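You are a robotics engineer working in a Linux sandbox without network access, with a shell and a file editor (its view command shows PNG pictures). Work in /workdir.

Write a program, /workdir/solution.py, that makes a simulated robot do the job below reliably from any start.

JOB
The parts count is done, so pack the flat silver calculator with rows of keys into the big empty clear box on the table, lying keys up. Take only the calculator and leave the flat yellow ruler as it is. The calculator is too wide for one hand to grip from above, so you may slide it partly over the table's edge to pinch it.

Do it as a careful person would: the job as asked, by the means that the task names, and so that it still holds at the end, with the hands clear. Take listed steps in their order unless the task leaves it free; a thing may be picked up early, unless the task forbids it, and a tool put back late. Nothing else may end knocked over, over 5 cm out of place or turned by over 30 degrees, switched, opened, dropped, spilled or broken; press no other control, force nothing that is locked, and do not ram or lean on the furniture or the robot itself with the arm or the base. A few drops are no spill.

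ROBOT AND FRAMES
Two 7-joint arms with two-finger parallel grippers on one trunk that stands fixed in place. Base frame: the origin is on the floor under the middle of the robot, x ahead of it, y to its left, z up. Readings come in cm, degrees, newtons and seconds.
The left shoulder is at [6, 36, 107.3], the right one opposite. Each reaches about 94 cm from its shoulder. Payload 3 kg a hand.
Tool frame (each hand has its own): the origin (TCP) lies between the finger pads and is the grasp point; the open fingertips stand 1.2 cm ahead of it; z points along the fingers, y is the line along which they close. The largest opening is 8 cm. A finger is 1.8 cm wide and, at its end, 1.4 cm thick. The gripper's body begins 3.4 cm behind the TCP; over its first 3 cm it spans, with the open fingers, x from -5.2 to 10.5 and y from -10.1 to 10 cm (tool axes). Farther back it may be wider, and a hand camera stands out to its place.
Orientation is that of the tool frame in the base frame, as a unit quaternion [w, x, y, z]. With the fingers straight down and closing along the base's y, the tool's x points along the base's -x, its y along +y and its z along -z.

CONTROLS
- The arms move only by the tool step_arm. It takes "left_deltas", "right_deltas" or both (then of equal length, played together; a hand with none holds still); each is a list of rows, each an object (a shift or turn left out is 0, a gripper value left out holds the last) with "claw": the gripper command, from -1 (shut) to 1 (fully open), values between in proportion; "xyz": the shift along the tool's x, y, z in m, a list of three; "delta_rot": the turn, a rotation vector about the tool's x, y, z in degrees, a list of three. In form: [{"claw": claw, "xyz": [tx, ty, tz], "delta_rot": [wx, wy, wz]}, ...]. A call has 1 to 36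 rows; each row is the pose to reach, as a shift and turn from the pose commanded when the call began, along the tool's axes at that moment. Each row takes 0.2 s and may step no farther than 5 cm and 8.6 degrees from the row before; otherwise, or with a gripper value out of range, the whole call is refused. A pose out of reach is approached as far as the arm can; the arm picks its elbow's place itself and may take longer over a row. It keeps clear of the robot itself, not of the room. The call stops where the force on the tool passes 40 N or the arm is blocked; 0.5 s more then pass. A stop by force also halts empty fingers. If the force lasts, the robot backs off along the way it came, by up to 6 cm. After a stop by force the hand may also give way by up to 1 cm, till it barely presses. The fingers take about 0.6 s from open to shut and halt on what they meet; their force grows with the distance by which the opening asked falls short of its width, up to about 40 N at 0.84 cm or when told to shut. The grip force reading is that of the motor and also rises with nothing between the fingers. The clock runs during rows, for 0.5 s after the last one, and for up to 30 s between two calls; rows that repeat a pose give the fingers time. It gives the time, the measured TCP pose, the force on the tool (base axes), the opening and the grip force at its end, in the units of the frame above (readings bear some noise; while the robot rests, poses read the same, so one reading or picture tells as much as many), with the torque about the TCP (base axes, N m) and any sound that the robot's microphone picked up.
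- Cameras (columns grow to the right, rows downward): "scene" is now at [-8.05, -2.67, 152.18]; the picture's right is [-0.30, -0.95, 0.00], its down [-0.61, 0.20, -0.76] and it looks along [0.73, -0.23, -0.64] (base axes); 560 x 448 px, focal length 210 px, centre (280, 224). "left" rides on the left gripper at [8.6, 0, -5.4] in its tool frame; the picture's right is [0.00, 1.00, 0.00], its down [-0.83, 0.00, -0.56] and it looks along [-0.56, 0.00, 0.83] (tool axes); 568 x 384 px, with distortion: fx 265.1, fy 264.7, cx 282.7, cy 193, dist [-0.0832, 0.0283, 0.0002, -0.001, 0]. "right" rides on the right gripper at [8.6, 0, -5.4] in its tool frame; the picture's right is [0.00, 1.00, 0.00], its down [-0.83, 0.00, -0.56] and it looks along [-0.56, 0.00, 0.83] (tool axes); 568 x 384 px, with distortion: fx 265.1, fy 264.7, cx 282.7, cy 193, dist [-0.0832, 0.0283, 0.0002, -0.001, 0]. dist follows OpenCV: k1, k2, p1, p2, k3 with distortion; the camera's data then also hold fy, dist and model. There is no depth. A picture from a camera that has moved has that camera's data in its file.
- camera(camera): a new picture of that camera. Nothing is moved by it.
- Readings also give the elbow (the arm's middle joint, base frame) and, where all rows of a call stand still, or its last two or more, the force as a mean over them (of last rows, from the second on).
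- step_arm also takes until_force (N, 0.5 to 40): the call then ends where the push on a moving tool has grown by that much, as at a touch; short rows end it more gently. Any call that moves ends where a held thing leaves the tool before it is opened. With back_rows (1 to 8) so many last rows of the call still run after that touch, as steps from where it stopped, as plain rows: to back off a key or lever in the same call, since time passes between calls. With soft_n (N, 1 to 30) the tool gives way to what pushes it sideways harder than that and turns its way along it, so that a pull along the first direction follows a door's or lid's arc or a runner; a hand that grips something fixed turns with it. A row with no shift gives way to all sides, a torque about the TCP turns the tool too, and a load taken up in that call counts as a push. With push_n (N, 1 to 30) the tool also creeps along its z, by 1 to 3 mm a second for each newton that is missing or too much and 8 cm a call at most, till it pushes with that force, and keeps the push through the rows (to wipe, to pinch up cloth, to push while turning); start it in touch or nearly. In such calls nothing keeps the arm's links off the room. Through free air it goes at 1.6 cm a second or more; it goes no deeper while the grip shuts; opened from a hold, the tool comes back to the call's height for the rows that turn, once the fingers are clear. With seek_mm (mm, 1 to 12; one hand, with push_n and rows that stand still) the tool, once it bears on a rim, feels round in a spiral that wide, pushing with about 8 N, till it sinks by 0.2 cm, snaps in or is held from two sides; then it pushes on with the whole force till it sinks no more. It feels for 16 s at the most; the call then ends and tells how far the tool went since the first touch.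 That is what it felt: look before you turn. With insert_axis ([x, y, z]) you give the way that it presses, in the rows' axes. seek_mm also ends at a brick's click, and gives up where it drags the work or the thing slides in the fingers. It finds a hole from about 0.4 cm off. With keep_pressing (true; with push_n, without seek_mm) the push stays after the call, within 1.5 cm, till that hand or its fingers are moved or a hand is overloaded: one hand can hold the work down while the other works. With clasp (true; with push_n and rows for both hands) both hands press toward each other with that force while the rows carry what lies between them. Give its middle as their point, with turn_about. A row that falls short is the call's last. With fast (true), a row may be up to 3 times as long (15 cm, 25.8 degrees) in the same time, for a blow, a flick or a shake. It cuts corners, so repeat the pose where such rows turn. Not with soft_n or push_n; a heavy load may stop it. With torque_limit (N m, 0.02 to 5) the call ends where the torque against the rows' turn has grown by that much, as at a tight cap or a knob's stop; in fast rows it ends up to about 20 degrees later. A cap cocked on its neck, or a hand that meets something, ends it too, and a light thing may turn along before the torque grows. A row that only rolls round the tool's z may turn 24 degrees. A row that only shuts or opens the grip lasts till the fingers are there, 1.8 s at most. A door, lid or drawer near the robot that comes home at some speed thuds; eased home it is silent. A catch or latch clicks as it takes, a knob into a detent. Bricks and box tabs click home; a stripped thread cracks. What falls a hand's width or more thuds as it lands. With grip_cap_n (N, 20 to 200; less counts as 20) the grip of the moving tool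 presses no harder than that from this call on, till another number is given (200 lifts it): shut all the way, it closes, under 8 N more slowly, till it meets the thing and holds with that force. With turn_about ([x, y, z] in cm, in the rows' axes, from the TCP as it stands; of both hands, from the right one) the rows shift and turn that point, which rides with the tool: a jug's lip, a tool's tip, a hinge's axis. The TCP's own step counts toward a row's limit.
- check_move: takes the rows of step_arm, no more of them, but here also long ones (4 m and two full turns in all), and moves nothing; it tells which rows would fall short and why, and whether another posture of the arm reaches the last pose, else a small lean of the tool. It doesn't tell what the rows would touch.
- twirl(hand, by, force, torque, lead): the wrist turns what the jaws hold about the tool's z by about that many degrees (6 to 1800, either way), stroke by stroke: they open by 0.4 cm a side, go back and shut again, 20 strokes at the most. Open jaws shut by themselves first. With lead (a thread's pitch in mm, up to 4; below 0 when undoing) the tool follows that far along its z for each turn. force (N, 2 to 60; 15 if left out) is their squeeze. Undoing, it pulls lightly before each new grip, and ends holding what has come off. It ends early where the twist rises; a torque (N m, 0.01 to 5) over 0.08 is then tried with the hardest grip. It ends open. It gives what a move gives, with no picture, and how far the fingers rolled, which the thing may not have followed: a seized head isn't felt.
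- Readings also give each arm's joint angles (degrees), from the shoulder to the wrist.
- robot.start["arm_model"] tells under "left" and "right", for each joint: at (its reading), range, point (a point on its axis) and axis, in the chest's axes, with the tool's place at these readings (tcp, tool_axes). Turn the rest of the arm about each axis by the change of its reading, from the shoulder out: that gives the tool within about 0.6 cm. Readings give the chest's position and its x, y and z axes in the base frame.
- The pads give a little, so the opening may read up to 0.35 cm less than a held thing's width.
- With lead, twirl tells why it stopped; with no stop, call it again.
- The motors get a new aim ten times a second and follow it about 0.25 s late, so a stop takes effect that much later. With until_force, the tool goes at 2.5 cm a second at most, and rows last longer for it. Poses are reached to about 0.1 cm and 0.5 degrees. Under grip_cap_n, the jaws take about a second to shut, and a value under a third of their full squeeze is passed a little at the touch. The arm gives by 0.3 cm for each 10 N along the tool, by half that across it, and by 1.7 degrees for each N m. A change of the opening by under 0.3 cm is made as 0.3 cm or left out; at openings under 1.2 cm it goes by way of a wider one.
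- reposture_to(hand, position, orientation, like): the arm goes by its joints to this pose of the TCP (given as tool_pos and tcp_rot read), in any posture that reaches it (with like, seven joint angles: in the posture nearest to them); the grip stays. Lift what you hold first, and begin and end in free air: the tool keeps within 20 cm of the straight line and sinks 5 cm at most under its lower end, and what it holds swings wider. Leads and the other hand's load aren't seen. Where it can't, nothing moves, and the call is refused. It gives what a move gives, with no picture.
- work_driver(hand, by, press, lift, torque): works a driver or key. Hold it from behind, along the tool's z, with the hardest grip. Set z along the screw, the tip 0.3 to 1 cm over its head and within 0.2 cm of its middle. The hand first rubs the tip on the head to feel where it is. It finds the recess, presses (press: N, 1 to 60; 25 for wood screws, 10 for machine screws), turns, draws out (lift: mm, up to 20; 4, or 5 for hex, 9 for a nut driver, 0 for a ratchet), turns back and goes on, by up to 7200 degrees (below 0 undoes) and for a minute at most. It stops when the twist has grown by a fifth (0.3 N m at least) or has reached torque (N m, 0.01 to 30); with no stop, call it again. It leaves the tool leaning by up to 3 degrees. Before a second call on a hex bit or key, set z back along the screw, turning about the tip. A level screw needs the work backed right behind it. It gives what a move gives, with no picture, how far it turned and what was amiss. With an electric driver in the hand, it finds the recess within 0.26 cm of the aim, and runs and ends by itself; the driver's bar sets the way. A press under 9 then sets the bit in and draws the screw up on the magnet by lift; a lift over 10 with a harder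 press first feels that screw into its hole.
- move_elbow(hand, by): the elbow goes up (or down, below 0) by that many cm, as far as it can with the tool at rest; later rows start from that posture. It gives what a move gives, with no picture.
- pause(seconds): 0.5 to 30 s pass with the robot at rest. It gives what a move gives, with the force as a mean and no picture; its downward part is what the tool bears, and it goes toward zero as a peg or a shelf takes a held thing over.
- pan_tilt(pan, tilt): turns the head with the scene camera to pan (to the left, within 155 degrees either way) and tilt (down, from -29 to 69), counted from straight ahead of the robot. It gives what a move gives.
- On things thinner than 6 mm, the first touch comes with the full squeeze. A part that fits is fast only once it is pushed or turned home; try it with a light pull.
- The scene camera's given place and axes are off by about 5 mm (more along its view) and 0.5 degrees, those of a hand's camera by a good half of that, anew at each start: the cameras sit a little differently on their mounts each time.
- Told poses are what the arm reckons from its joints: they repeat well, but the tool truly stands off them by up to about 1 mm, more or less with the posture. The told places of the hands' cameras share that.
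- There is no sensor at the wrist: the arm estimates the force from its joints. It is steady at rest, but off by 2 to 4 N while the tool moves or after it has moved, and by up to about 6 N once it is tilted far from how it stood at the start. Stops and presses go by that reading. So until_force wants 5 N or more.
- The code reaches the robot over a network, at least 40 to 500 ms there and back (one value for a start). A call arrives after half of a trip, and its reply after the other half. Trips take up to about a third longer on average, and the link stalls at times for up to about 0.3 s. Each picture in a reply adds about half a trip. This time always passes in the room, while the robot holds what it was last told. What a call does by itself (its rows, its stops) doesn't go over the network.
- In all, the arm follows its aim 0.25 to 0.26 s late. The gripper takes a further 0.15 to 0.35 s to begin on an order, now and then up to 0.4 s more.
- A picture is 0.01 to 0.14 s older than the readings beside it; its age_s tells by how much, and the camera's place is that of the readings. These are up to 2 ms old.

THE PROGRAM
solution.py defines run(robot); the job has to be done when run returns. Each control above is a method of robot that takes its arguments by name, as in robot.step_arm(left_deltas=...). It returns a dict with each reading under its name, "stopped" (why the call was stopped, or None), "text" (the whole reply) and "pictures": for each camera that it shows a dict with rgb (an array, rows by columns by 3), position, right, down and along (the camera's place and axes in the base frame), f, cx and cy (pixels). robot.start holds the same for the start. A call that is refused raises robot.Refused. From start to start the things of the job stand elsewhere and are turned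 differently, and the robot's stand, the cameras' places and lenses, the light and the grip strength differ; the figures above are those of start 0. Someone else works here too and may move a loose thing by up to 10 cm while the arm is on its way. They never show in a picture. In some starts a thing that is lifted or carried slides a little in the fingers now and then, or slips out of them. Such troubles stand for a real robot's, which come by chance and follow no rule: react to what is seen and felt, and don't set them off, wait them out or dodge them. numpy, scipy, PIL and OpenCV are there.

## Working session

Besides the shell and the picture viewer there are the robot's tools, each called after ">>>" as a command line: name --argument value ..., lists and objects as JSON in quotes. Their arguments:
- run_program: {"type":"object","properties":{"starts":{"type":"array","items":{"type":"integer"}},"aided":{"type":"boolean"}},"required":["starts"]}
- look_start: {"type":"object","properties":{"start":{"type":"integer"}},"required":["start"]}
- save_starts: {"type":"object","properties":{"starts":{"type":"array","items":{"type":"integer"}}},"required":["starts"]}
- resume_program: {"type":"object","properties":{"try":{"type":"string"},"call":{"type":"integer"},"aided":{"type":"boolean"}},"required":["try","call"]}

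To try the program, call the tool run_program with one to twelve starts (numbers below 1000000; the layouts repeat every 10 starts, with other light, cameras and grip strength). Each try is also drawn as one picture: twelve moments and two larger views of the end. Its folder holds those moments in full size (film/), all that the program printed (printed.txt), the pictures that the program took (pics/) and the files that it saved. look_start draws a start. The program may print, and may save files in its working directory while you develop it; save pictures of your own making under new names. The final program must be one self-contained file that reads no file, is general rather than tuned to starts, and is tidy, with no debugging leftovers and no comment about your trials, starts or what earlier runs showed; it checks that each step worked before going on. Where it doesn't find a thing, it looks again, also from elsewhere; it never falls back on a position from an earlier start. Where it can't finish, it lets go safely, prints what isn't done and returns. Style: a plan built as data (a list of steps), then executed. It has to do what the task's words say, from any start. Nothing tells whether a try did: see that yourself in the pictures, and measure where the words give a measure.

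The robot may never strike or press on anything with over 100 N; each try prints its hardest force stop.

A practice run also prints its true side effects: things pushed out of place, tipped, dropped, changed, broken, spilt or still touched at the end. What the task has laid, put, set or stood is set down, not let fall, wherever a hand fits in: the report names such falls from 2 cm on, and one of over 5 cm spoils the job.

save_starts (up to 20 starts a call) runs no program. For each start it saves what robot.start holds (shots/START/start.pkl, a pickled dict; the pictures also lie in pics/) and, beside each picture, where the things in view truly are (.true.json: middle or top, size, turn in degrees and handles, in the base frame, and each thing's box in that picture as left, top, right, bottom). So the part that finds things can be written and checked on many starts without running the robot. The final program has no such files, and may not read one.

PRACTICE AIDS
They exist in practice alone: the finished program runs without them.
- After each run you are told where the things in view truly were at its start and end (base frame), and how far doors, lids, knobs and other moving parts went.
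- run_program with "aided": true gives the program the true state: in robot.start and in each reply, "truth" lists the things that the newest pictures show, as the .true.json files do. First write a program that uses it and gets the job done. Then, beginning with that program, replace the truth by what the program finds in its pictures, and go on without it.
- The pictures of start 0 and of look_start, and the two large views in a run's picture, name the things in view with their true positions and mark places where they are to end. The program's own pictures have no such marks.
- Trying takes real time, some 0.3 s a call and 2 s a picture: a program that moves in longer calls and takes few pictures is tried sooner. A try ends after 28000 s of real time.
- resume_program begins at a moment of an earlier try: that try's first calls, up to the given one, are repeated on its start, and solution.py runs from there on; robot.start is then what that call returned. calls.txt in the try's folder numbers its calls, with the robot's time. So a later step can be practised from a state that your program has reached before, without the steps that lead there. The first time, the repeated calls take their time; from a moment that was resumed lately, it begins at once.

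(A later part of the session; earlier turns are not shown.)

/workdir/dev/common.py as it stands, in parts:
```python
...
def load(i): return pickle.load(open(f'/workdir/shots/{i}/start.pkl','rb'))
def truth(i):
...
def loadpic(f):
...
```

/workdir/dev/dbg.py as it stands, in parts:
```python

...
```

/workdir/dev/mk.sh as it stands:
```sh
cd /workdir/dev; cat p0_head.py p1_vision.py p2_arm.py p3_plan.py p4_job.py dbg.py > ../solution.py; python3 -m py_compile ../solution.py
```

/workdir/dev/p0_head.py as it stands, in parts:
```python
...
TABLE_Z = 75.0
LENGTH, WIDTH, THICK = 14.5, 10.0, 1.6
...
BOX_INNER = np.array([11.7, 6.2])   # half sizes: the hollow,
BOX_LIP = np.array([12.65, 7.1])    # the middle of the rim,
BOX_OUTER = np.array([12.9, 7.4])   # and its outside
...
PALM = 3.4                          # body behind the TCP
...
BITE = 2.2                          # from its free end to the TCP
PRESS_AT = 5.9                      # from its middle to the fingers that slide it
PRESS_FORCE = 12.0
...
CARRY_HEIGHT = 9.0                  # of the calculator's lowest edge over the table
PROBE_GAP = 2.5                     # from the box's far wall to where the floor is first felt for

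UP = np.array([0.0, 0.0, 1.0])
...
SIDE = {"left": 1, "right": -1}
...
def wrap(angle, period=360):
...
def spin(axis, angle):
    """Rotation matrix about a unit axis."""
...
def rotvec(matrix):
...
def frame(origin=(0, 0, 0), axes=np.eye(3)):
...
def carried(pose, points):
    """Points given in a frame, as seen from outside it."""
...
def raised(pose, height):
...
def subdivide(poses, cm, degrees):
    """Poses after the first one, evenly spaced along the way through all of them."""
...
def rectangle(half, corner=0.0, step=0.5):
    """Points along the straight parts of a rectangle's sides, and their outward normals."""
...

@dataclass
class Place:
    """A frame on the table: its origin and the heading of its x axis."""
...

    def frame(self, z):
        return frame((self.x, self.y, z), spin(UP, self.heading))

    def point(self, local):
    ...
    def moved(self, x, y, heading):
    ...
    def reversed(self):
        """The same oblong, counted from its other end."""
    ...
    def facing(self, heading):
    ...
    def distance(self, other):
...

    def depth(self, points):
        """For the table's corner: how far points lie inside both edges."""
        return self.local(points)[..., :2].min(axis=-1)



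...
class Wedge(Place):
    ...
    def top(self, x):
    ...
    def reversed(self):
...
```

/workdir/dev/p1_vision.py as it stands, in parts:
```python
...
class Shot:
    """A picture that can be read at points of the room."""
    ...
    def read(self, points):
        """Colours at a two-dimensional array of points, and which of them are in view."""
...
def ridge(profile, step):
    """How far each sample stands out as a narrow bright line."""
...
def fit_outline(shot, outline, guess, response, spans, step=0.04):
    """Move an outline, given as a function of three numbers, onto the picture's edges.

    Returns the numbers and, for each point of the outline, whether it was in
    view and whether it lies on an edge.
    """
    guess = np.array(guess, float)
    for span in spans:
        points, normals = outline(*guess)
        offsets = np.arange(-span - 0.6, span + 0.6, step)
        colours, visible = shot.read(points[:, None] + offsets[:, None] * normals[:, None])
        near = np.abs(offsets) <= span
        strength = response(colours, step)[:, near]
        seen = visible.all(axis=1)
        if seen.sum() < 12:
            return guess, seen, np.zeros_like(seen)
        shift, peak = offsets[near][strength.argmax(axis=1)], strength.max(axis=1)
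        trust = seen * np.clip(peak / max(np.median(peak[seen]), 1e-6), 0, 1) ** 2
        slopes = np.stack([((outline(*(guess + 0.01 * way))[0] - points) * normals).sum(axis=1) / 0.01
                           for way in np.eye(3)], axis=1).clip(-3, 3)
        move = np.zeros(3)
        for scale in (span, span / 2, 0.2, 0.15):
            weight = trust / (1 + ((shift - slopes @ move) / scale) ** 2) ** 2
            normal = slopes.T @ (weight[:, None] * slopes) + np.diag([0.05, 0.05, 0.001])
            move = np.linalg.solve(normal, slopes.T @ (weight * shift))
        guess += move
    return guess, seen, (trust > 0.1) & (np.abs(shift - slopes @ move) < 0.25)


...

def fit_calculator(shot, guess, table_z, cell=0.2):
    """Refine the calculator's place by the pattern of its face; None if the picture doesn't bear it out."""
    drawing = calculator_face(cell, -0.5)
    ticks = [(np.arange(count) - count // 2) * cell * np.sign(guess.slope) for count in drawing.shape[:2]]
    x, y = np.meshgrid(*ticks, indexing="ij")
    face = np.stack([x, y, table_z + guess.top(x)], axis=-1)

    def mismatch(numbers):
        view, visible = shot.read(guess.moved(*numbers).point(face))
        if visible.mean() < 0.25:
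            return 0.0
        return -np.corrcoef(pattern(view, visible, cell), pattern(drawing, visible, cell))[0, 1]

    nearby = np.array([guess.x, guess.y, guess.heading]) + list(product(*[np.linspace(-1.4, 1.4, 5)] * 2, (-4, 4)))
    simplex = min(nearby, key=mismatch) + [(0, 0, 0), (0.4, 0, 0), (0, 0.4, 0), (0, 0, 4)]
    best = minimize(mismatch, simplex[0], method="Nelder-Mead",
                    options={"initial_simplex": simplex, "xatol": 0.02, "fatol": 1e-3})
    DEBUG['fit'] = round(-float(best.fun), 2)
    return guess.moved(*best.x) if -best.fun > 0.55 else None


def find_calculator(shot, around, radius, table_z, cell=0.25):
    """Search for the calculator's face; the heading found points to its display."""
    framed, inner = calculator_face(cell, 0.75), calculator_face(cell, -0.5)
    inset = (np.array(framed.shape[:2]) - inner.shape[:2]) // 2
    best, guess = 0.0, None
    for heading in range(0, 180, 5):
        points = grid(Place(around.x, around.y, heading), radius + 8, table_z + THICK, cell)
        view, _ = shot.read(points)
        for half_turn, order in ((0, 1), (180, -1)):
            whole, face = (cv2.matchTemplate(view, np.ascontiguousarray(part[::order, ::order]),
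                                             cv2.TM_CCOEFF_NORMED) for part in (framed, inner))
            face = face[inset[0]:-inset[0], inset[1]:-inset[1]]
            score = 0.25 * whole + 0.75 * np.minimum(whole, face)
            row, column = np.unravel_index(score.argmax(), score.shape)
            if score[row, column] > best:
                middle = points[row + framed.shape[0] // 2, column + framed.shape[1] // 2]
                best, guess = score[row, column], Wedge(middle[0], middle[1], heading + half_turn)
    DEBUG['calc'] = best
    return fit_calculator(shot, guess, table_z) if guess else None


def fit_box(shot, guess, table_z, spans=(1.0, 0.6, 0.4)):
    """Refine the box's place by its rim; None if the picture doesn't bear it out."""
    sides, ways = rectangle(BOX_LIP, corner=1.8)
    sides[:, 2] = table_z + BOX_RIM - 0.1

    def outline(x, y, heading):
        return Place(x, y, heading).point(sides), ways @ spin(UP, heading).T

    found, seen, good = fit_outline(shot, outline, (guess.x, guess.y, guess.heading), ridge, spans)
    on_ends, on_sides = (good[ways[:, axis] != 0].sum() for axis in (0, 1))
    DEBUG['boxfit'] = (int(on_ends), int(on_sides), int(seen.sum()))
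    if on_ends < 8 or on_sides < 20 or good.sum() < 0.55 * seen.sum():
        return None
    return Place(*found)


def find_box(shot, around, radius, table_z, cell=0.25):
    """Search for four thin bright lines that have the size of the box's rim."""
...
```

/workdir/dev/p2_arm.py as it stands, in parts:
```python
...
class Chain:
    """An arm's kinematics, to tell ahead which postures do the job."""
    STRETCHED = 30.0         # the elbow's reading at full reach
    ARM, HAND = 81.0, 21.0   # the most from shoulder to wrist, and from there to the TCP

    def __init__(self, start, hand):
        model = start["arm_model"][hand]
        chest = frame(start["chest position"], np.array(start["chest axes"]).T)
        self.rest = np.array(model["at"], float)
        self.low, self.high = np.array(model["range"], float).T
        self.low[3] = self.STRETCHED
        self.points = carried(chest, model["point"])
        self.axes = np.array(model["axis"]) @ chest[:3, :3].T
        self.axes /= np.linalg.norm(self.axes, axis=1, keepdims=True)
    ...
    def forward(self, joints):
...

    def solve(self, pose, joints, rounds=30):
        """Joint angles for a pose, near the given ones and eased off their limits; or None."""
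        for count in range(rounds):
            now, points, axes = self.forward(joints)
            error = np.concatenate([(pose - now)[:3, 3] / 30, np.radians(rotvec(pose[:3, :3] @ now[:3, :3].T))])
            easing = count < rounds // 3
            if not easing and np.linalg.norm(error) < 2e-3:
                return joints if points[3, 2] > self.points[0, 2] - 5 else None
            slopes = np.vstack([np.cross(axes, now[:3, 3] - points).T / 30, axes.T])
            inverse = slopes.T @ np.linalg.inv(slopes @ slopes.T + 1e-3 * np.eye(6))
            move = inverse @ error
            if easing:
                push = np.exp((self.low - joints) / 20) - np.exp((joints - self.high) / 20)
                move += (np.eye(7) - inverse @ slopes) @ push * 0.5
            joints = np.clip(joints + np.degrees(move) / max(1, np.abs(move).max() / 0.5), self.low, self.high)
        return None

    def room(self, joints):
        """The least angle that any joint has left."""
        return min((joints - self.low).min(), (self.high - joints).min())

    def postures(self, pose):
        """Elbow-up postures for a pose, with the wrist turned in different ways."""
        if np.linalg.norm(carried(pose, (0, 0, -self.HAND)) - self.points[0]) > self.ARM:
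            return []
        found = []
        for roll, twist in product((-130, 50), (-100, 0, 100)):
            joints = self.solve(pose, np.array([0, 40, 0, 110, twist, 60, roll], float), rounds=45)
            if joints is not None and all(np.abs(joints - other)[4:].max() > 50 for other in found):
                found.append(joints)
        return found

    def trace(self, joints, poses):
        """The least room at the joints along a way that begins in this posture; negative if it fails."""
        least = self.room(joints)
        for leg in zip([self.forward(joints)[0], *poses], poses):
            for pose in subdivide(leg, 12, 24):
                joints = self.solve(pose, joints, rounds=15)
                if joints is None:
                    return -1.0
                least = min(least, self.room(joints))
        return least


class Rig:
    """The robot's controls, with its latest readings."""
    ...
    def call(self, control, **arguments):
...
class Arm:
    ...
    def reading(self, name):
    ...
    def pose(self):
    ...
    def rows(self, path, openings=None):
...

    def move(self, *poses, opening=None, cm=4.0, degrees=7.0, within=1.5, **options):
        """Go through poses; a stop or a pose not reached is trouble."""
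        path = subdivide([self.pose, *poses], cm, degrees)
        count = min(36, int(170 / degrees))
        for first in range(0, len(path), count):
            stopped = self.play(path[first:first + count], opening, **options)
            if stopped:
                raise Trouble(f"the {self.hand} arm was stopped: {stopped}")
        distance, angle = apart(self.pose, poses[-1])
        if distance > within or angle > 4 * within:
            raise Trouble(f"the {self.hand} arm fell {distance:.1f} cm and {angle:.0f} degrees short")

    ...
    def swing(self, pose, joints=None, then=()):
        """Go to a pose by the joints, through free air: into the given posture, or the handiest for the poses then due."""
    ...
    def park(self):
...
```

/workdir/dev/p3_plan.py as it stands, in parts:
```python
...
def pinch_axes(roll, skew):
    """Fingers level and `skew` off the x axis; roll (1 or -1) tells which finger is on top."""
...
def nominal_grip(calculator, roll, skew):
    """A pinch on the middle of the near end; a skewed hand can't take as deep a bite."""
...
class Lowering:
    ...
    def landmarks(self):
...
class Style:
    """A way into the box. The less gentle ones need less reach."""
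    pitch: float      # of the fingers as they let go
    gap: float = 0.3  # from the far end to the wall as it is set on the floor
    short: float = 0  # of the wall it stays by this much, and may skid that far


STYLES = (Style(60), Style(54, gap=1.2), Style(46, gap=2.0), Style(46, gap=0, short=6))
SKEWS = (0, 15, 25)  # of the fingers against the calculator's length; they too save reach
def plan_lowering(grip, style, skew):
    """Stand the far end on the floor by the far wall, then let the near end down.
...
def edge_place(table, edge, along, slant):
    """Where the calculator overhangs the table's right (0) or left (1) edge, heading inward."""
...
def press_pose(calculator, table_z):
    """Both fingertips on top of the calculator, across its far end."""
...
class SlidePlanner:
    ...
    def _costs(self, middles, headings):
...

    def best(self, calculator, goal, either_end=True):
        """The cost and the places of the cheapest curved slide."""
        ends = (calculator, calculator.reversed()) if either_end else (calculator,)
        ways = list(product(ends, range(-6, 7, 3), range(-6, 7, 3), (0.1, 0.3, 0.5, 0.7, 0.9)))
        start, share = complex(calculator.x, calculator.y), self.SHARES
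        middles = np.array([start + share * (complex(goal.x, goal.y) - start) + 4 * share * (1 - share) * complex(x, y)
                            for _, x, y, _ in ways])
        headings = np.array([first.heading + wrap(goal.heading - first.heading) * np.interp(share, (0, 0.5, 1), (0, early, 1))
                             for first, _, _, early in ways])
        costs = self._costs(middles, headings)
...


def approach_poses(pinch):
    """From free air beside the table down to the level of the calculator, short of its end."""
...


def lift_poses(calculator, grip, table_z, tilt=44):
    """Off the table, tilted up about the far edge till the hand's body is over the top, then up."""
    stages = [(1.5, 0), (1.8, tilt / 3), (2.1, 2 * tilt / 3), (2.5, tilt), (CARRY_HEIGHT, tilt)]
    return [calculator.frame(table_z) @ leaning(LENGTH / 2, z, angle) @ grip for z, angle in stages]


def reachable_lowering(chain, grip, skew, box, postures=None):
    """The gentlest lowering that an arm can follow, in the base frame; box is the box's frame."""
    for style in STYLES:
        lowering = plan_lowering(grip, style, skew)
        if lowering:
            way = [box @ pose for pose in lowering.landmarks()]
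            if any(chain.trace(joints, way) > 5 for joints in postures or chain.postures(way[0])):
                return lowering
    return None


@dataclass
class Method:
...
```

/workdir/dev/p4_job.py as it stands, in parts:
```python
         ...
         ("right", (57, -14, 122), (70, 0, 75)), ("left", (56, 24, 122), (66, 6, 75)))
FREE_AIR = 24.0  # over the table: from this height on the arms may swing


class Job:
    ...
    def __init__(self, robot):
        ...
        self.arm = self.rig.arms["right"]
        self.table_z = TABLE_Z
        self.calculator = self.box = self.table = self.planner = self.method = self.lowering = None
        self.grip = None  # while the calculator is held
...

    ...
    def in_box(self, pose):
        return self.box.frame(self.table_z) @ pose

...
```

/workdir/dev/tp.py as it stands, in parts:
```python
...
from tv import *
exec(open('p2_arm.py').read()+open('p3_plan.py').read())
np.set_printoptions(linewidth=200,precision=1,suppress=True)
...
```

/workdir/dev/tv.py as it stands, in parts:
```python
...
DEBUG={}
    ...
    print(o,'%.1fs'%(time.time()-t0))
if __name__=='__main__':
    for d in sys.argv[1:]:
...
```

```bash
cd /workdir/dev; cat > x1.py <<'E'

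def run(robot):
    import re
    rig = Rig(robot); out = open('log.txt', 'w')
    rig.arms['right'].park()
    arm = rig.arms['left']
    for heading, y, roll in ((0,20,-1),(0,10,-1),(0,0,-1),(0,-10,-1),(0,0,1),(30,10,-1),(30,0,-1),(30,-8,-1),(30,0,1),(60,5,-1),(60,-5,-1),(-30,10,1),(-30,0,1),(-60,10,1)):
        # far from the table: only check_move goes low
        start = frame((48, y, 100), spin(UP, heading) @ pinch_axes(roll, 0))
        try: arm.swing(start, then=[frame((40, y, 76), start[:3,:3])])
        except Trouble as t: print(heading, y, roll, t, file=out); continue
        for z in (76, 90):
            xs = np.arange(48, 10, -1.5)
            poses = [frame((x, y, z), start[:3,:3]) for x in xs]
            r = robot.check_move(left_deltas=arm.rows(poses))['text']
            m = re.search(r'\(row (\d+): ([^;]*); short by ([\d.]+)', r)
            if not m: print(heading, y, roll, z, r[:80], file=out); continue
            k = int(m.group(1)) - 1; pose = frame((xs[k] + min(float(m.group(3)), 1.5), y, z), start[:3,:3])
            q = arm.reading('joint angles')
            for p in subdivide([arm.pose, poses[0], pose], 4, 10):
                q2 = arm.chain.solve(p, q, 15); q = q if q2 is None else q2
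            pts = arm.chain.forward(q)[1]
            print(heading, y, roll, z, m.group(2)[:30], 'tcp', pose[:3,3], 'elbow', pts[3], 'w5', pts[5], 'w7', pts[6], file=out)
E
cat p0_head.py p1_vision.py p2_arm.py p3_plan.py x1.py dbg.py > ../solution.py
cat > tik.py <<'E'
import re,glob
from tv import *
exec(open('p2_arm.py').read()+open('p3_plan.py').read())
np.set_printoptions(linewidth=200,precision=0,suppress=True)
s=load(0); ch={h:Chain(s,h) for h in SIDE}
def recs(f):
    L=open(f).read().split('\n'); out=[]
    for a,b in zip(L,L[1:]):
        m=re.match(r'\s+(left|right) p=.*q=\[([^\]]*)\]',b)
        if m: out.append((a.split()[1],m.group(1),np.array(m.group(2).split(),float)))
    return out
def follow(c,q,pose,gain,rounds=6,mode='lim'):
    for p in subdivide([c.forward(q)[0],pose],2,4):
        for k in range(rounds):
            now,points,axes=c.forward(q)
            e=np.concatenate([(p-now)[:3,3]/30,np.radians(rotvec(p[:3,:3]@now[:3,:3].T))])
            J=np.vstack([np.cross(axes,now[:3,3]-points).T/30,axes.T]); Ji=J.T@np.linalg.inv(J@J.T+1e-3*np.eye(6))
            mv=Ji@e
            if k<rounds//2:
                push=np.exp((c.low-q)/20)-np.exp((q-c.high)/20) if mode=='lim' else np.radians(c.rest-q) if mode=='rest' else np.radians((c.low+c.high)/2-q)
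                mv+=(np.eye(7)-Ji@J)@push*gain
            q=q+np.degrees(mv)
    return q
if __name__=='__main__':
  for f in sorted(glob.glob('../runs/012_*/log.txt')):
    R=recs(f)
    for a,b in zip(R,R[1:]):
        if (a[0],b[0]) in (('see','pinched'),('lifted','hover'),('pinched','lifted')) and a[1]==b[1]:
            c=ch[a[1]]; pose=c.forward(b[2])[0]
            print(f[-10:-8],b[0][:4],a[2],b[2],*[ '%4.0f'%(follow(c,a[2],pose,g,mode=m)-b[2])[2] for g,m in ((0,'lim'),(0.1,'lim'),(0.5,'lim'),(0.02,'rest'),(0.02,'mid'))])
E
python3 tik.py
```

```text
30 pinc [-14.  33.  14. 126. 110.  73. -73.] [ -8.  56.  15. 108. 114.  70. -80.]   -1    0    3   -0    1
30 lift [ -8.  56.  15. 108. 114.  70. -80.] [ 13.  25.   9. 113.  74.  25. -17.]    2    2    1    1    1
30 hove [ 13.  25.   9. 113.  74.  25. -17.] [  9.  50.  11.  75.  87.  20. -19.]   -1   -2   -7    5    3
31 pinc [ -9.  25.  12. 141. 112.  78. -79.] [ -4.  49.  14. 124. 117.  76. -88.]   -1    0    4   -0    0
31 lift [ -4.  49.  14. 124. 117.  76. -88.] [ 13.  15.  18. 128.  86.  22. -27.]    1    2    4   -2   -1
31 hove [ 13.  15.  18. 128.  86.  22. -27.] [  4.  54.  11.  68.  61.  61. -22.]   -0   -1   -3    6    3
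32 pinc [ -5.  21.  14. 150. 122.  79. -85.] [  0.  48.  15. 130. 126.  78. -94.]   -1    1    7   -1    0
32 lift [  0.  48.  15. 130. 126.  78. -94.] [ 11.  14.  27. 130.  97.  14. -31.]    0    2    5   -8   -5
32 hove [ 11.  14.  27. 130.  97.  14. -31.] [  3.  37.  19.  98.  78.  40. -32.]    0   -1   -5   -1   -2
33 pinc [-18.  25.   4. 148.  99.  89. -82.] [-14.  48.   9. 133. 106.  85. -93.]   -1   -1    2   -1    0
33 lift [-14.  48.   9. 133. 106.  85. -93.] [  3.   3.  17. 143.  95.  31. -42.]    1    2    5   -4   -2
33 hove [  3.   3.  17. 143.  95.  31. -42.] [ 11.  56.  15.  67.  62.  56. -21.]   -0   -1   -3    4    1
34 pinc [  47.   43.   14.  112.  -98.   99. -117.] [  43.   60.   10.  101. -105.   94. -112.]   -1   -3   -9  -12   -8
34 lift [  43.   60.   10.  101. -105.   94. -112.] [  18.   22.   20.  118.  -82.   48. -133.]    2   -1   -8  -12   -7
34 hove [  18.   22.   20.  118.  -82.   48. -133.] [  22.   62.   14.   57.  -89.   58. -156.]   -1   -3   -7  -14  -11
35 pinc [ -46.   41.   51.  152.  147.   74. -116.] [ -30.   64.   38.  130.  141.   74. -120.]   -0    1    3   -9   -6
37 pinc [  62.   54.   17.   87.  -93.  103. -129.] [  60.   70.   12.   76.  -98.   97. -125.]    0   -2   -9   -9   -8
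37 lift [  60.   70.   12.   76.  -98.   97. -125.] [  31.   38.   31.   96.  -72.   67. -150.]   -1   -4  -12  -13  -12
37 hove [  31.   38.   31.   96.  -72.   67. -150.] [  20.   46.   16.   82.  -88.   59. -153.]    0   -2   -7  -13  -12
38 pinc [ 57.  48.  19. 103. -95. 105.  59.] [  55.   64.   13.   92. -102.   99.   64.]    0   -2   -8   -8   -6
38 lift [  55.   64.   13.   92. -102.   99.   64.] [ 26.  29.  30. 109. -76.  62.  35.]   -1   -4  -13  -14  -12
38 hove [ 26.  29.  30. 109. -76.  62.  35.] [ 19.  53.  14.  72. -94.  53.  23.]    1   -1   -8  -15  -14
```

>>> run_program --starts '[0]' --aided true

```text
start 0: the program ran to its end; ended at 62 s after 40 calls; force stops 0; side effects: none; picture: runs/015_start0/film.png
truly, at the start (base frame, cm): calculator middle [69.9, -4.1, 76.0], turned 57.0 degrees; clear box top [85.8, -11.7, 75.4], turned 45.0 degrees; ruler middle [115.5, 27.1, 75.1], turned -52.0 degrees; hand brush middle [76.0, 18.0, 78.9], turned 45.0 degrees; big clear box middle [85.8, -11.7, 77.7], turned 45.0 degrees; finished cord lock middle [93.2, -33.8, 76.0], turned 114.0 degrees
truly, at the end (base frame, cm): calculator middle [69.9, -4.1, 76.0], turned 57.0 degrees; clear box top [85.8, -11.7, 75.4], turned 45.0 degrees; ruler middle [115.5, 27.1, 75.1], turned -52.0 degrees; hand brush middle [76.0, 18.0, 78.9], turned 45.0 degrees
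```

```bash
cd /workdir; cut -c1-170 runs/015_start0/log.txt | sed 's/the arm would meet the robot.s/BODY/' | tr -s ' '
```

```text
0 20 -1 76 BODY tcp [44.6 20. 76. ] elbow [ 21.8 12.32 123.31] w5 [23.91 17.42 84.41] w7 [34.6 19.99 76. ]
0 20 -1 90 joint 4 at its end (1 is at th tcp [37.9 20. 90. ] elbow [ 14.5 26.62 137.41] w5 [17.21 19.98 98.79] w7 [27.9 19.98 89.99]
0 10 -1 76 BODY tcp [44.7 10. 76. ] elbow [ 21.58 12.53 123.83] w5 [24.01 9.2 84.76] w7 [34.7 9.99 76. ]
0 10 -1 90 every row is in reach
0 0 -1 76 BODY tcp [44.7 0. 76. ] elbow [ 19.33 10.37 122.53] w5 [24. 0.57 84.78] w7 [34.7 -0.01 76. ]
0 0 -1 90 BODY tcp [15.5 0. 90. ] elbow [ 6.62 16.08 133.19] w5 [-5.2 1.58 98.65] w7 [ 5.5 -0.01 90. ]
0 -10 -1 76 BODY tcp [ 44.6 -10. 76. ] elbow [ 17.65 8.17 119.82] w5 [23.9 -7.98 84.57] w7 [ 34.6 -10. 76. ]
0 -10 -1 90 BODY tcp [ 12. -10. 90.] elbow [ 4.57 12.32 129.76] w5 [-8.7 -7.13 98.32] w7 [ 2. -10. 90.]
0 0 1 76 BODY tcp [44.7 0. 76. ] elbow [ 23.56 12.86 122.21] w5 [24.01 1.11 84.73] w7 [34.7 -0. 76. ]
0 0 1 90 BODY tcp [15.5 0. 90. ] elbow [ 8.96 15.47 132.54] w5 [-5.2 1.47 98.67] w7 [ 5.5 -0. 90. ]
30 10 -1 76 BODY tcp [41.8 10. 76. ] elbow [ 22.23 11.92 122.24] w5 [23.58 0.17 84.78] w7 [33.14 5. 76. ]
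30 10 -1 90 BODY tcp [12.5 10. 90. ] elbow [ 8.78 14.9 132.09] w5 [-5.41 -0.37 98.8 ] w7 [ 3.84 4.99 90. ]
30 0 -1 76 BODY tcp [41.8 0. 76. ] elbow [ 19.81 9.05 119.53] w5 [22.86 -8.58 84.56] w7 [33.14 -5. 76. ]
30 0 -1 90 every row is in reach
30 -8 -1 76 BODY tcp [41.9 -8. 76. ] elbow [ 17.54 6.76 116.17] w5 [ 22.34 -15.5 84.17] w7 [ 33.24 -13. 76. ]
30 -8 -1 90 every row is in reach
30 0 1 76 BODY tcp [41.8 0. 76. ] elbow [ 19.56 8.94 119.57] w5 [22.85 -8.57 84.56] w7 [33.14 -5. 76. ]
30 0 1 90 every row is in reach
60 5 -1 76 BODY tcp [32.8 5. 76. ] elbow [ 17.81 7.65 118.43] w5 [ 21.1 -12.14 84.66] w7 [27.8 -3.66 76. ]
60 5 -1 90 every row is in reach
60 -5 -1 76 BODY tcp [32.9 -5. 76. ] elbow [ 13.99 4.83 112.94] w5 [ 19.75 -21.3 84.19] w7 [ 27.9 -13.66 76.01]
60 -5 -1 90 the arm would meet the other a tcp [23.4 -5. 90. ] elbow [ 10.38 8.26 123.99] w5 [ 10.53 -21.46 98.3 ] w7 [ 18.4 -13.66 90. ]
-30 10 1 the left arm can't reach [ 48. 10. 100.]
-30 0 1 76 BODY tcp [41.6 0. 76. ] elbow [ 16.91 9.8 123.48] w5 [22.91 9.01 84.66] w7 [32.94 4.99 76. ]
-30 0 1 90 every row is in reach
-60 10 1 76 BODY tcp [32.5 10. 76. ] elbow [ 34.63 48.03 117.35] w5 [26.64 30.51 83.11] w7 [27.51 18.66 76. ]
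-60 10 1 90 BODY tcp [28.5 10. 90. ] elbow [ 20.44 37.01 136.57] w5 [26.5 28.48 98.71] w7 [30.9 18.66 89.99]
```

```bash
cd /workdir/runs; ls 012_start36/pics 012_start35/pics | grep png | tr '\n' ' '; python3 ../dev/mont.py /workdir/dev/m.png 2 1.3 012_start36/pics/004_right.png 012_start35/pics/0{08,13}_right.png 012_start34/pics/$(ls 012_start34/pics | grep png | tail -6 | head -1)
```

```text
000_left.png 000_right.png 000_scene.png 004_right.png 008_right.png 012_right.png 018_right.png 022_right.png 029_right.png 000_left.png 000_right.png 000_scene.png 004_right.png 008_left.png 013_right.png 018_left.png 023_right.png 028_right.png [ WARN:0@0.027] global loadsave.cpp:275 findDecoder imread_('012_start35/pics/013_right.png'): can't open/read file: check file path/integrity
Traceback (most recent call last):
  File "/workdir/runs/../dev/mont.py", line 6, in <module>
    im=cv2.imread(f); im=cv2.resize(im,None,fx=sc,fy=sc,interpolation=cv2.INTER_AREA if sc<1 else cv2.INTER_CUBIC)
                         ~~~~~~~~~~^^^^^^^^^^^^^^^^^^^^^^^^^^^^^^^^^^^^^^^^^^^^^^^^^^^^^^^^^^^^^^^^^^^^^^^^^^^^^^^
cv2.error: OpenCV(4.12.0) /io/opencv/modules/imgproc/src/resize.cpp:4208: error: (-215:Assertion failed) !ssize.empty() in function 'resize'
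```

```bash
cd /workdir/runs; python3 ../dev/mont.py /workdir/dev/m.png 2 1.3 012_start36/pics/004_right.png 012_start35/pics/0{08,12,18}_right.png
```

```text
(no output)
```

View /workdir/dev/m.png

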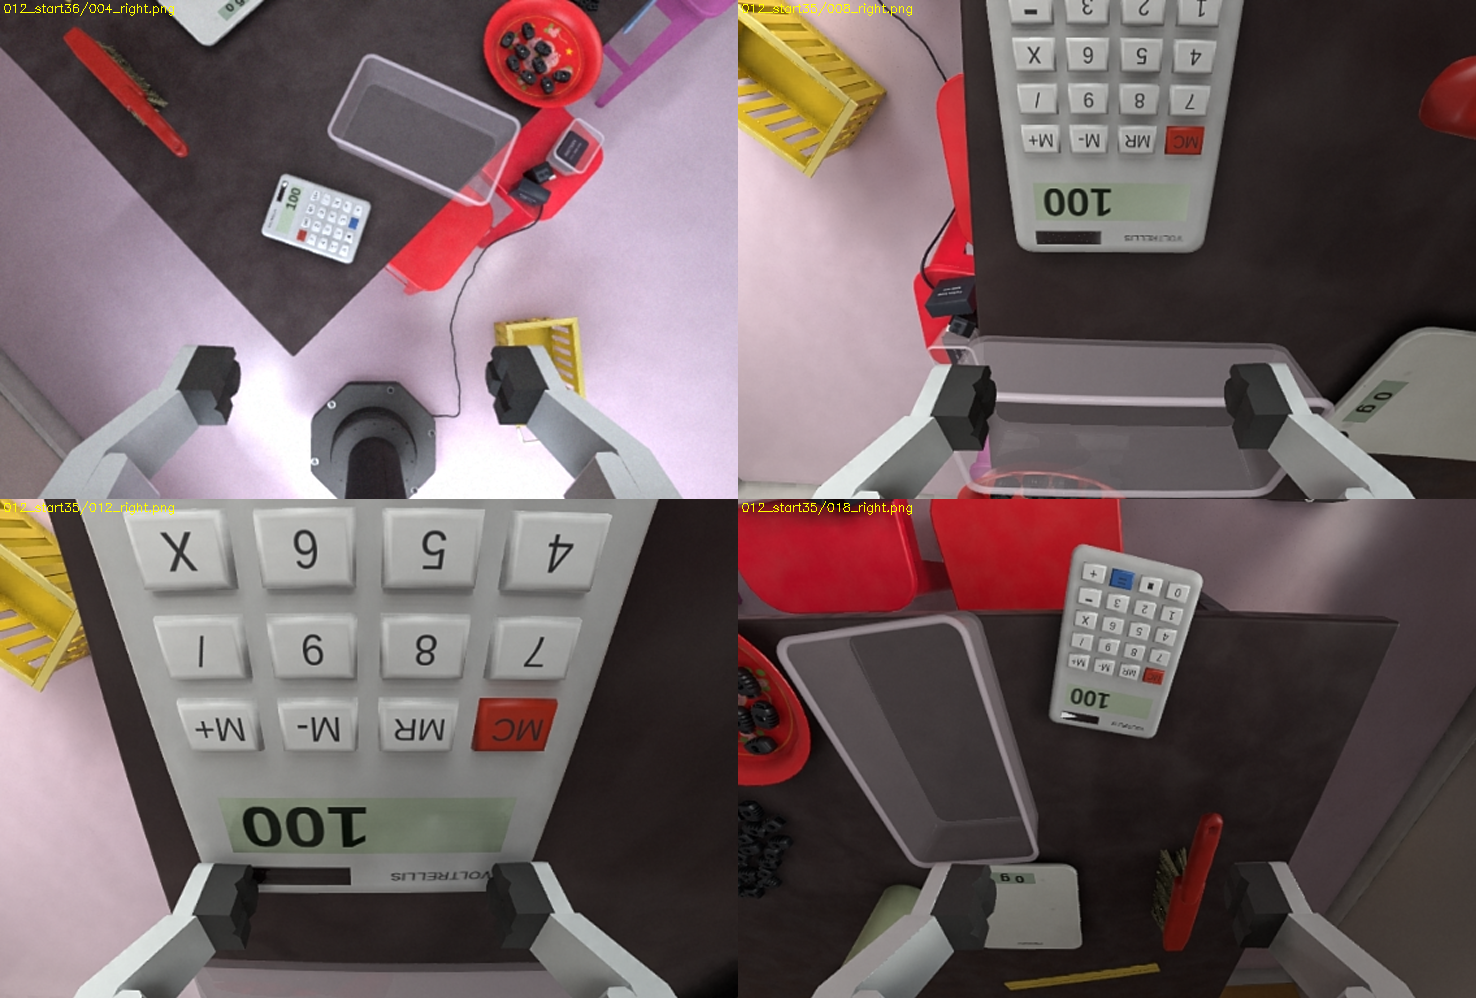

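```bash
cd /workdir/dev; head -12 tv.py; cat > tq.py <<'E'
from tv import *
np.set_printoptions(linewidth=200,precision=2,suppress=True)
for f,b in (('012_start36/pics/004_right',(83.7,-5.6,65)),('012_start36/pics/008_left',(83.7,-5.6,65)),('012_start39/pics/004_right',(82.7,3.3,59)),('012_start31/pics/004_right',(80.8,-8.1,88)),('012_start34/pics/004_right',(86.3,4.2,48))):
    shot=Shot(loadpic(f'../runs/{f}.png')); P=Place(*b)
    sides,ways=rectangle(BOX_LIP,corner=1.8); sides[:,2]=80.4
    pts=P.point(sides); n=ways@spin(UP,P.heading).T
    off=np.arange(-2.2,2.2,0.04); col,vis=shot.read(pts[:,None]+off[:,None]*n[:,None]); r=ridge(col,0.04)
    print(f,shot.focal,[ (tuple(w[:2]),round(float(np.median(off[r[(ways==w).all(1)].argmax(1)])),2)) for w in ([1,0,0],[-1,0,0],[0,1,0],[0,-1,0])], find_box(shot,Place(76,-2,0),28,75),DEBUG['boxfit'])
E
python3 tq.py | sed 's/np.float64//g'
```

```text
import sys,glob,time,re
from common import *
DEBUG={}
exec(open('p0_head.py').read()+open('p1_vision.py').read())
def check(p,th,name,hand=True,table=False):
    sh=Shot(p); o=name; t0=time.time()
    c=find_calculator(sh,Place(66,3,0),32,75); t=th['calculator']
    o+=' calc %.2f '%DEBUG['calc']+('None' if c is None else '%.2f %.2f %.1f'%(c.x-t['centre'][0],c.y-t['centre'][1],wrap(c.heading-t['yaw']-90)))
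    DEBUG['boxfit']=None
    b=find_box(sh,Place(75,0,0),28,75); t=th['clear box']
    o+=' | box %.2f %s '%(DEBUG['box'],DEBUG['boxfit'] and tuple(map(int,DEBUG['boxfit'])))+('None' if b is None else '%.2f %.2f %.1f'%(b.x-t['top'][0],b.y-t['top'][1],wrap(b.heading-t['yaw'],180)))
    if c and table:
012_start36/pics/004_right [265.1 264.7] [((1, 0), 0.04), ((-1, 0), -0.6), ((0, 1), 0.4), ((0, -1), -0.76)] None (22, 44, 132)
012_start36/pics/008_left [265.1 264.7] [((1, 0), 0.08), ((-1, 0), -0.36), ((0, 1), -0.52), ((0, -1), 0.36)] Place(x=(84.14128039922382), y=(-5.669404006920715), heading=(65.40885544121898)) (44, 88, 132)
012_start39/pics/004_right [265.1 264.7] [((1, 0), -0.16), ((-1, 0), -0.32), ((0, 1), 0.44), ((0, -1), -0.72)] Place(x=(82.44547199302718), y=(3.823093858685232), heading=(59.173329165626484)) (22, 80, 132)
012_start31/pics/004_right [265.1 264.7] [((1, 0), 0.2), ((-1, 0), -0.54), ((0, 1), -0.12), ((0, -1), -0.04)] Place(x=(80.88683717476736), y=(-7.567849913767291), heading=(87.97161748126432)) (22, 88, 132)
012_start34/pics/004_right [265.1 264.7] [((1, 0), 1.5), ((-1, 0), -0.52), ((0, 1), 0.08), ((0, -1), -0.04)] Place(x=(86.62541174029072), y=(4.633484828224879), heading=(47.96069857067495)) (35, 88, 132)
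```

```bash
cd /workdir/dev; cat > tq.py <<'E'
from tv import *
np.set_printoptions(linewidth=200,precision=2,suppress=True)
import os
def pics(run):
    L=open(run+'/log.txt').read().split('\n'); tags=[l.split()[1] for l in L if l.startswith('[') and l.split()[1] in ('survey','see','pinched','lifted','hover','floor','opened','low','end','stood')]
    fs=sorted(f for f in glob.glob(run+'/pics/*.png') if '/000_' not in f)
    return list(zip(tags,fs))
if __name__=='__main__':
 for want in ('survey','hover'):
  S=[]
  for run in sorted(glob.glob('../runs/012_*')):
    th=truth(int(run[-1]))['clear box']; P=Place(*th['top'][:2],th['yaw'])
    for tag,f in pics(run):
        if tag!=want: continue
        shot=Shot(loadpic(f)); P=P.facing(np.degrees(np.arctan2(P.y-shot.eye[1],P.x-shot.eye[0])))
        sides,ways=rectangle(BOX_LIP,corner=1.8); sides[:,2]=80.4
        pts=P.point(sides); n=ways@spin(UP,P.heading).T
        off=np.arange(-1.8,1.8,0.04); col,vis=shot.read(pts[:,None]+off[:,None]*n[:,None]); r=ridge(col,0.04); r[:,np.abs(off)>1.1]=-1e9
        o=[np.median(off[r[m].argmax(1)]) if (m:=(ways==w).all(1)&vis.all(1)).sum()>5 else np.nan for w in ([1,0,0],[-1,0,0],[0,1,0],[0,-1,0])]
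        S.append([o[0]+o[1],o[2]+o[3],o[0]])
        if want=='hover': print(f[-28:],np.array(o))
  print(want,np.nanmean(S,0),np.nanstd(S,0),np.nanmin(S,0),np.nanmax(S,0))
E
python3 tq.py 2>&1| grep -v Warn
```

```text
  print(want,np.nanmean(S,0),np.nanstd(S,0),np.nanmin(S,0),np.nanmax(S,0))
  var = nanvar(a, axis=axis, dtype=dtype, out=out, ddof=ddof,
  print(want,np.nanmean(S,0),np.nanstd(S,0),np.nanmin(S,0),np.nanmax(S,0))
survey [-0.31 -0.19 -0.12] [0.16 0.11 0.32] [-0.56 -0.38 -0.56] [-0.04  0.04  0.48]
2_start30/pics/034_right.png [-0.12   nan -0.2  -0.04]
2_start31/pics/046_right.png [-0.24   nan -0.04 -0.36]
2_start32/pics/033_right.png [0.22  nan 0.12 0.04]
12_start33/pics/050_left.png [-0.24   nan -0.28  0.08]
12_start34/pics/050_left.png [-0.46   nan -0.12  0.12]
2_start37/pics/061_right.png [-0.12   nan -0.36  0.14]
2_start38/pics/033_right.png [ 0.08   nan  0.04 -0.12]
hover [  nan -0.14 -0.13] [ nan 0.17 0.21] [  nan -0.4  -0.46] [ nan 0.16 0.22]
```

```bash
cd /workdir/dev && python3 - <<'E'
def sub(f,a,b):
    s=open(f).read(); assert s.count(a)==1,(f,a,s.count(a)); open(f,'w').write(s.replace(a,b))
def cut(f,a,b,new):
    s=open(f).read(); i=s.index(a); j=s.index(b,i) if b else len(s); open(f,'w').write(s[:i]+new+s[j:])
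sub('p0_head.py','np.array([12.65, 7.1])    #','np.array([12.5, 7.0])     #')
sub('p0_head.py','PRESS_AT = 5.9','PRESS_AT = 5.6')
sub('p1_vision.py','for scale in (span, span / 2, 0.2, 0.15):','for scale in (span, span / 2, 0.3, 0.3):')
sub('p1_vision.py','slopes @ move) < 0.25)','slopes @ move) < 0.3)')
cut('p2_arm.py','    def solve(self','    def room(','''    def solve(self, pose, joints, easing=0):
        """Joint angles for a pose, near the given ones, or None; for `easing` rounds they drift off their limits."""
        for count in range(easing + 15):
            now, points, axes = self.forward(joints)
            error = np.concatenate([(pose - now)[:3, 3] / 30, np.radians(rotvec(pose[:3, :3] @ now[:3, :3].T))])
            if count >= easing and np.linalg.norm(error) < 3e-3:
                wrist = carried(pose, (0, 0, -self.HAND))
                elbow_up = points[3, 2] > self.points[0, 2] - 5
                return joints if elbow_up and (wrist[0] > self.TRUNK[0] or wrist[2] > self.TRUNK[1]) else None
            slopes = np.vstack([np.cross(axes, now[:3, 3] - points).T / 30, axes.T])
            inverse = slopes.T @ np.linalg.inv(slopes @ slopes.T + 1e-3 * np.eye(6))
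            move = inverse @ error
            if count < easing:
                push = np.exp((self.low - joints) / 20) - np.exp((joints - self.high) / 20)
                move += (np.eye(7) - inverse @ slopes) @ push * 0.5
            joints = np.clip(joints + np.degrees(move) / max(1, np.abs(move).max() / 0.5), self.low, self.high)
        return None

''')
sub('p2_arm.py',"and from there to the TCP\n","and from there to the TCP\n    TRUNK = 26.5, 81.0       # the wrist has to stay ahead of this x or above this z\n")
sub('p2_arm.py',"float), rounds=45)","float), easing=20)")
sub('p2_arm.py',"""subdivide(leg, 12, 24):
                joints = self.solve(pose, joints, rounds=15)""","""subdivide(leg, 8, 16):
                joints = self.solve(pose, joints)""")
sub('p2_arm.py',"    def move(self, *poses,",'''    def can_follow(self, poses):
        """Whether the robot itself finds a way in reach, from the posture that the arm has now."""
        reply = self.rig.call("check_move", **{f"{self.hand}_deltas": self.rows(poses)})
        DEBUG['check'] = reply["text"]
        return "fall short" not in reply["text"]

    def move(self, *poses,''')
sub('p3_plan.py','gap: float = 0.3 ','gap: float = 0.6 ')
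cut('p3_plan.py','    def best(self, calculator','        start, share =','''    def best(self, calculator, goal):
        """The cost and the places of the cheapest curved slide."""
        ways = list(product(range(-6, 7, 3), range(-6, 7, 3), (0.1, 0.3, 0.5, 0.7, 0.9)))
''')
cut('p3_plan.py','                            for _, x, y, _ in ways])','def approach_poses','''                            for x, y, _ in ways])
        turn = wrap(goal.heading - calculator.heading)
        headings = calculator.heading + turn * np.array([np.interp(share, (0, 0.5, 1), (0, early, 1)) for *_, early in ways])
        costs = self._costs(middles, headings)
        pick = costs.argmin()
        DEBUG['lacks'] = DEBUG['lacks'][pick]
        return costs[pick], [calculator.moved(middle.real, middle.imag, heading)
                             for middle, heading in zip(middles[pick], headings[pick])]


''')
cut('p3_plan.py','@dataclass\nclass Method',None,'''@dataclass(frozen=True)
class Hold:
    """Which hand pinches how, and from which end it enters the box."""
    hand: str
    roll: int
    skew: float
    box_heading: float


@dataclass
class Pinch:
    """A hold on the calculator at a place on the table's edge, and the way on from there."""
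    hold: Hold
    posture: np.ndarray
    way: list
    cost: float


@dataclass
class Slide:
    hand: str
    first: Wedge
    last: Wedge
    cost: float


class Chooser:
    """Picks the slide and the pinch that the arms can follow all the way to the release."""

    def __init__(self, arms, calculator, box, table, barred):
        self.chains = {hand: arm.chain for hand, arm in arms.items()}
        self.table, self.barred, self.entries = table, barred, []
        for hand, end, roll, skew in product(arms, (box, box.reversed()), (1, -1), SKEWS):
            if abs(wrap(end.heading)) < 125:
                lowering = reachable_lowering(self.chains[hand], nominal_grip(calculator, roll, skew), skew, end)
                if lowering:
                    inside = [end.frame() @ pose for pose in lowering.landmarks()]
                    self.entries.append((lowering.roughness + skew / 2, Hold(hand, roll, skew, wrap(end.heading)), inside))

    def pinch(self, place, bound=np.inf):
        """The cheapest pinch on the calculator at this place; None if none costs less than the bound."""
        best = None
        rated = [(cost + abs(hold.box_heading - wrap(place.heading)) / 30, hold, inside) for cost, hold, inside in self.entries]
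        for cost, hold, inside in sorted(rated, key=lambda entry: entry[0]):
            if cost > bound:
                break
            if any((hold.hand, hold.roll) == (other.hand, other.roll) and place.near(there, 3) for other, there in self.barred):
                continue
            grip = nominal_grip(place, hold.roll, hold.skew)
            pose, chain = place.frame() @ grip, self.chains[hold.hand]
            if self.table.depth(carried(pose, [(10.5, 0, -PALM), (-5.2, 0, -PALM)])).max() > -1.5:
                continue
            way = [*approach_poses(pose), pose, *lift_poses(place, grip), *inside]
            for posture in chain.postures(way[0]):
                room = chain.trace(posture, way[1:])
                total = cost + max(22 - room, 0) ** 2 / 16
                if room > 2 and total < bound:
                    best, bound = Pinch(hold, posture, way, total), total
                    DEBUG['lowering'] = cost, room
        return best

    def slide(self, calculator, planner):
        """The slide that costs least together with the pinch after it; None if there is none."""
        options = []
        for first, edge, slant in product((calculator, calculator.reversed()), (0, 1), (0, 22, -22)):
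            rated = [planner.best(first, edge_place(self.table, edge, along, slant)) for along in range(8, 30, 2)]
            options += [(cost + abs(slant) / 11, places) for cost, places in rated]
        best, bound = None, np.inf
        for cost, places in sorted(options, key=lambda option: option[0]):
            pinch = self.pinch(places[-1], bound - cost)
            if pinch:
                way = [press_pose(place) for place in places[::3]]
                for hand in sorted(self.chains, key=lambda name: name != pinch.hold.hand):
                    chain = self.chains[hand]
                    if any(chain.trace(joints, way) > 10 for joints in chain.postures(raised(way[0], FREE_AIR - 3))):
                        best, bound = Slide(hand, places[0], places[-1], cost), cost + pinch.cost
                        DEBUG['pinch'] = pinch, DEBUG['lowering']
                        break
        return best
''')
# the table's height is a constant
import re
for f in ('p0_head.py','p1_vision.py','p3_plan.py','p4_job.py'):
    s=open(f).read()
    s=s.replace("    def frame(self, z):\n        return frame((self.x, self.y, z)","    def frame(self):\n        return frame((self.x, self.y, TABLE_Z)")
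    s=s.replace('.frame(self.table_z)','.frame()').replace('.frame(table_z)','.frame()')
    s=s.replace("        self.table_z = TABLE_Z\n","")
    s=s.replace("def fit_calculator(shot, guess, table_z,","def fit_calculator(shot, guess, base=TABLE_Z,").replace("table_z + guess.top(x)","base + guess.top(x)")
    s=s.replace("def find_calculator(shot, around, radius, table_z,","def find_calculator(shot, around, radius, base=TABLE_Z,").replace("radius + 8, table_z + THICK","radius + 8, base + THICK").replace("fit_calculator(shot, guess, table_z)","fit_calculator(shot, guess, base)")
    s=re.sub(r', (self\.)?table_z\)',')',s) if f!='p1_vision.py' else re.sub(r', table_z\)',')',s)
    s=s.replace(', table_z, spans',', spans').replace(', table_z, cell=',', cell=').replace(', table_z, tilt',', tilt')
    s=s.replace('self.table_z','TABLE_Z').replace('table_z','TABLE_Z')
    open(f,'w').write(s)
sub('p0_head.py','    def depth(self, points):','''    def near(self, other, within):
        """Within so many cm, and seven degrees for each of them."""
        return self.distance(other) < within and abs(wrap(self.heading - other.heading)) < 7 * within

    def depth(self, points):''')
sub('p0_head.py',"PROBE_GAP =","FREE_AIR = 24.0                     # over the table: from this height on the arms may swing\nPROBE_GAP =")
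sub('p4_job.py',"FREE_AIR = 24.0  # over the table: from this height on the arms may swing\n","")
cut('p3_plan.py','def reachable_lowering','@dataclass(frozen','''def reachable_lowering(chain, grip, skew, box, postures=None):
    """The gentlest lowering that an arm can follow."""
    for style in STYLES:
        lowering = plan_lowering(grip, style, skew)
        if lowering:
            way = [box.frame() @ pose for pose in lowering.landmarks()]
            if any(chain.trace(joints, way) > 5 for joints in postures or chain.postures(way[0])):
                return lowering
    return None


''')
E
grep -n "TABLE_Z" p1_vision.py p3_plan.py p4_job.py | cut -c1-170
```

```text
p1_vision.py:111:def fit_calculator(shot, guess, base=TABLE_Z, cell=0.2):
p1_vision.py:132:def find_calculator(shot, around, radius, base=TABLE_Z, cell=0.25):
p1_vision.py:156:    sides[:, 2] = TABLE_Z + BOX_RIM - 0.1
p1_vision.py:174:        points = grid(Place(around.x, around.y, heading), radius + 13, TABLE_Z + BOX_RIM - 0.1, cell)
p1_vision.py:197:    colours, visible = shot.read(grid(calculator, 16, TABLE_Z, 0.5))
p1_vision.py:212:    edges = np.vstack([along * [1, 0, 0], along * [0, 1, 0]]) + TABLE_Z * UP
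p1_vision.py:232:        points = grid(Place(middle[0], middle[1], heading), radius, TABLE_Z, cell)
p1_vision.py:250:    points = grid(calculator, 38, TABLE_Z, cell)
p1_vision.py:258:        return points + (shot.eye - points) * height / (shot.eye[2] - TABLE_Z)
p3_plan.py:108:    return fingers_down(calculator.point((PRESS_AT, 0, TABLE_Z + calculator.top(PRESS_AT) + TIP)), calculator.heading)
p4_job.py:93:        return self.calculator.frame(TABLE_Z + 0.1) @ nominal_grip(self.calculator, self.method.roll, self.method.skew)
p4_job.py:115:        self.grip = np.linalg.inv(self.calculator.frame(TABLE_Z + 0.1)) @ arm.pose
p4_job.py:184:        arm.rise(TABLE_Z + FREE_AIR)
p4_job.py:187:        self.arm.swing(camera_pose((self.box.x - 14, self.box.y, TABLE_Z + 40), (self.box.x, self.box.y), 0))
p4_job.py:190:        found = find_calculator(shot, self.box, 8, TABLE_Z + BOX_FLOOR)
p4_job.py:205:        if arm.pose[2, 3] < TABLE_Z + FREE_AIR - 2:
p4_job.py:209:            arm.rise(TABLE_Z + FREE_AIR)
```

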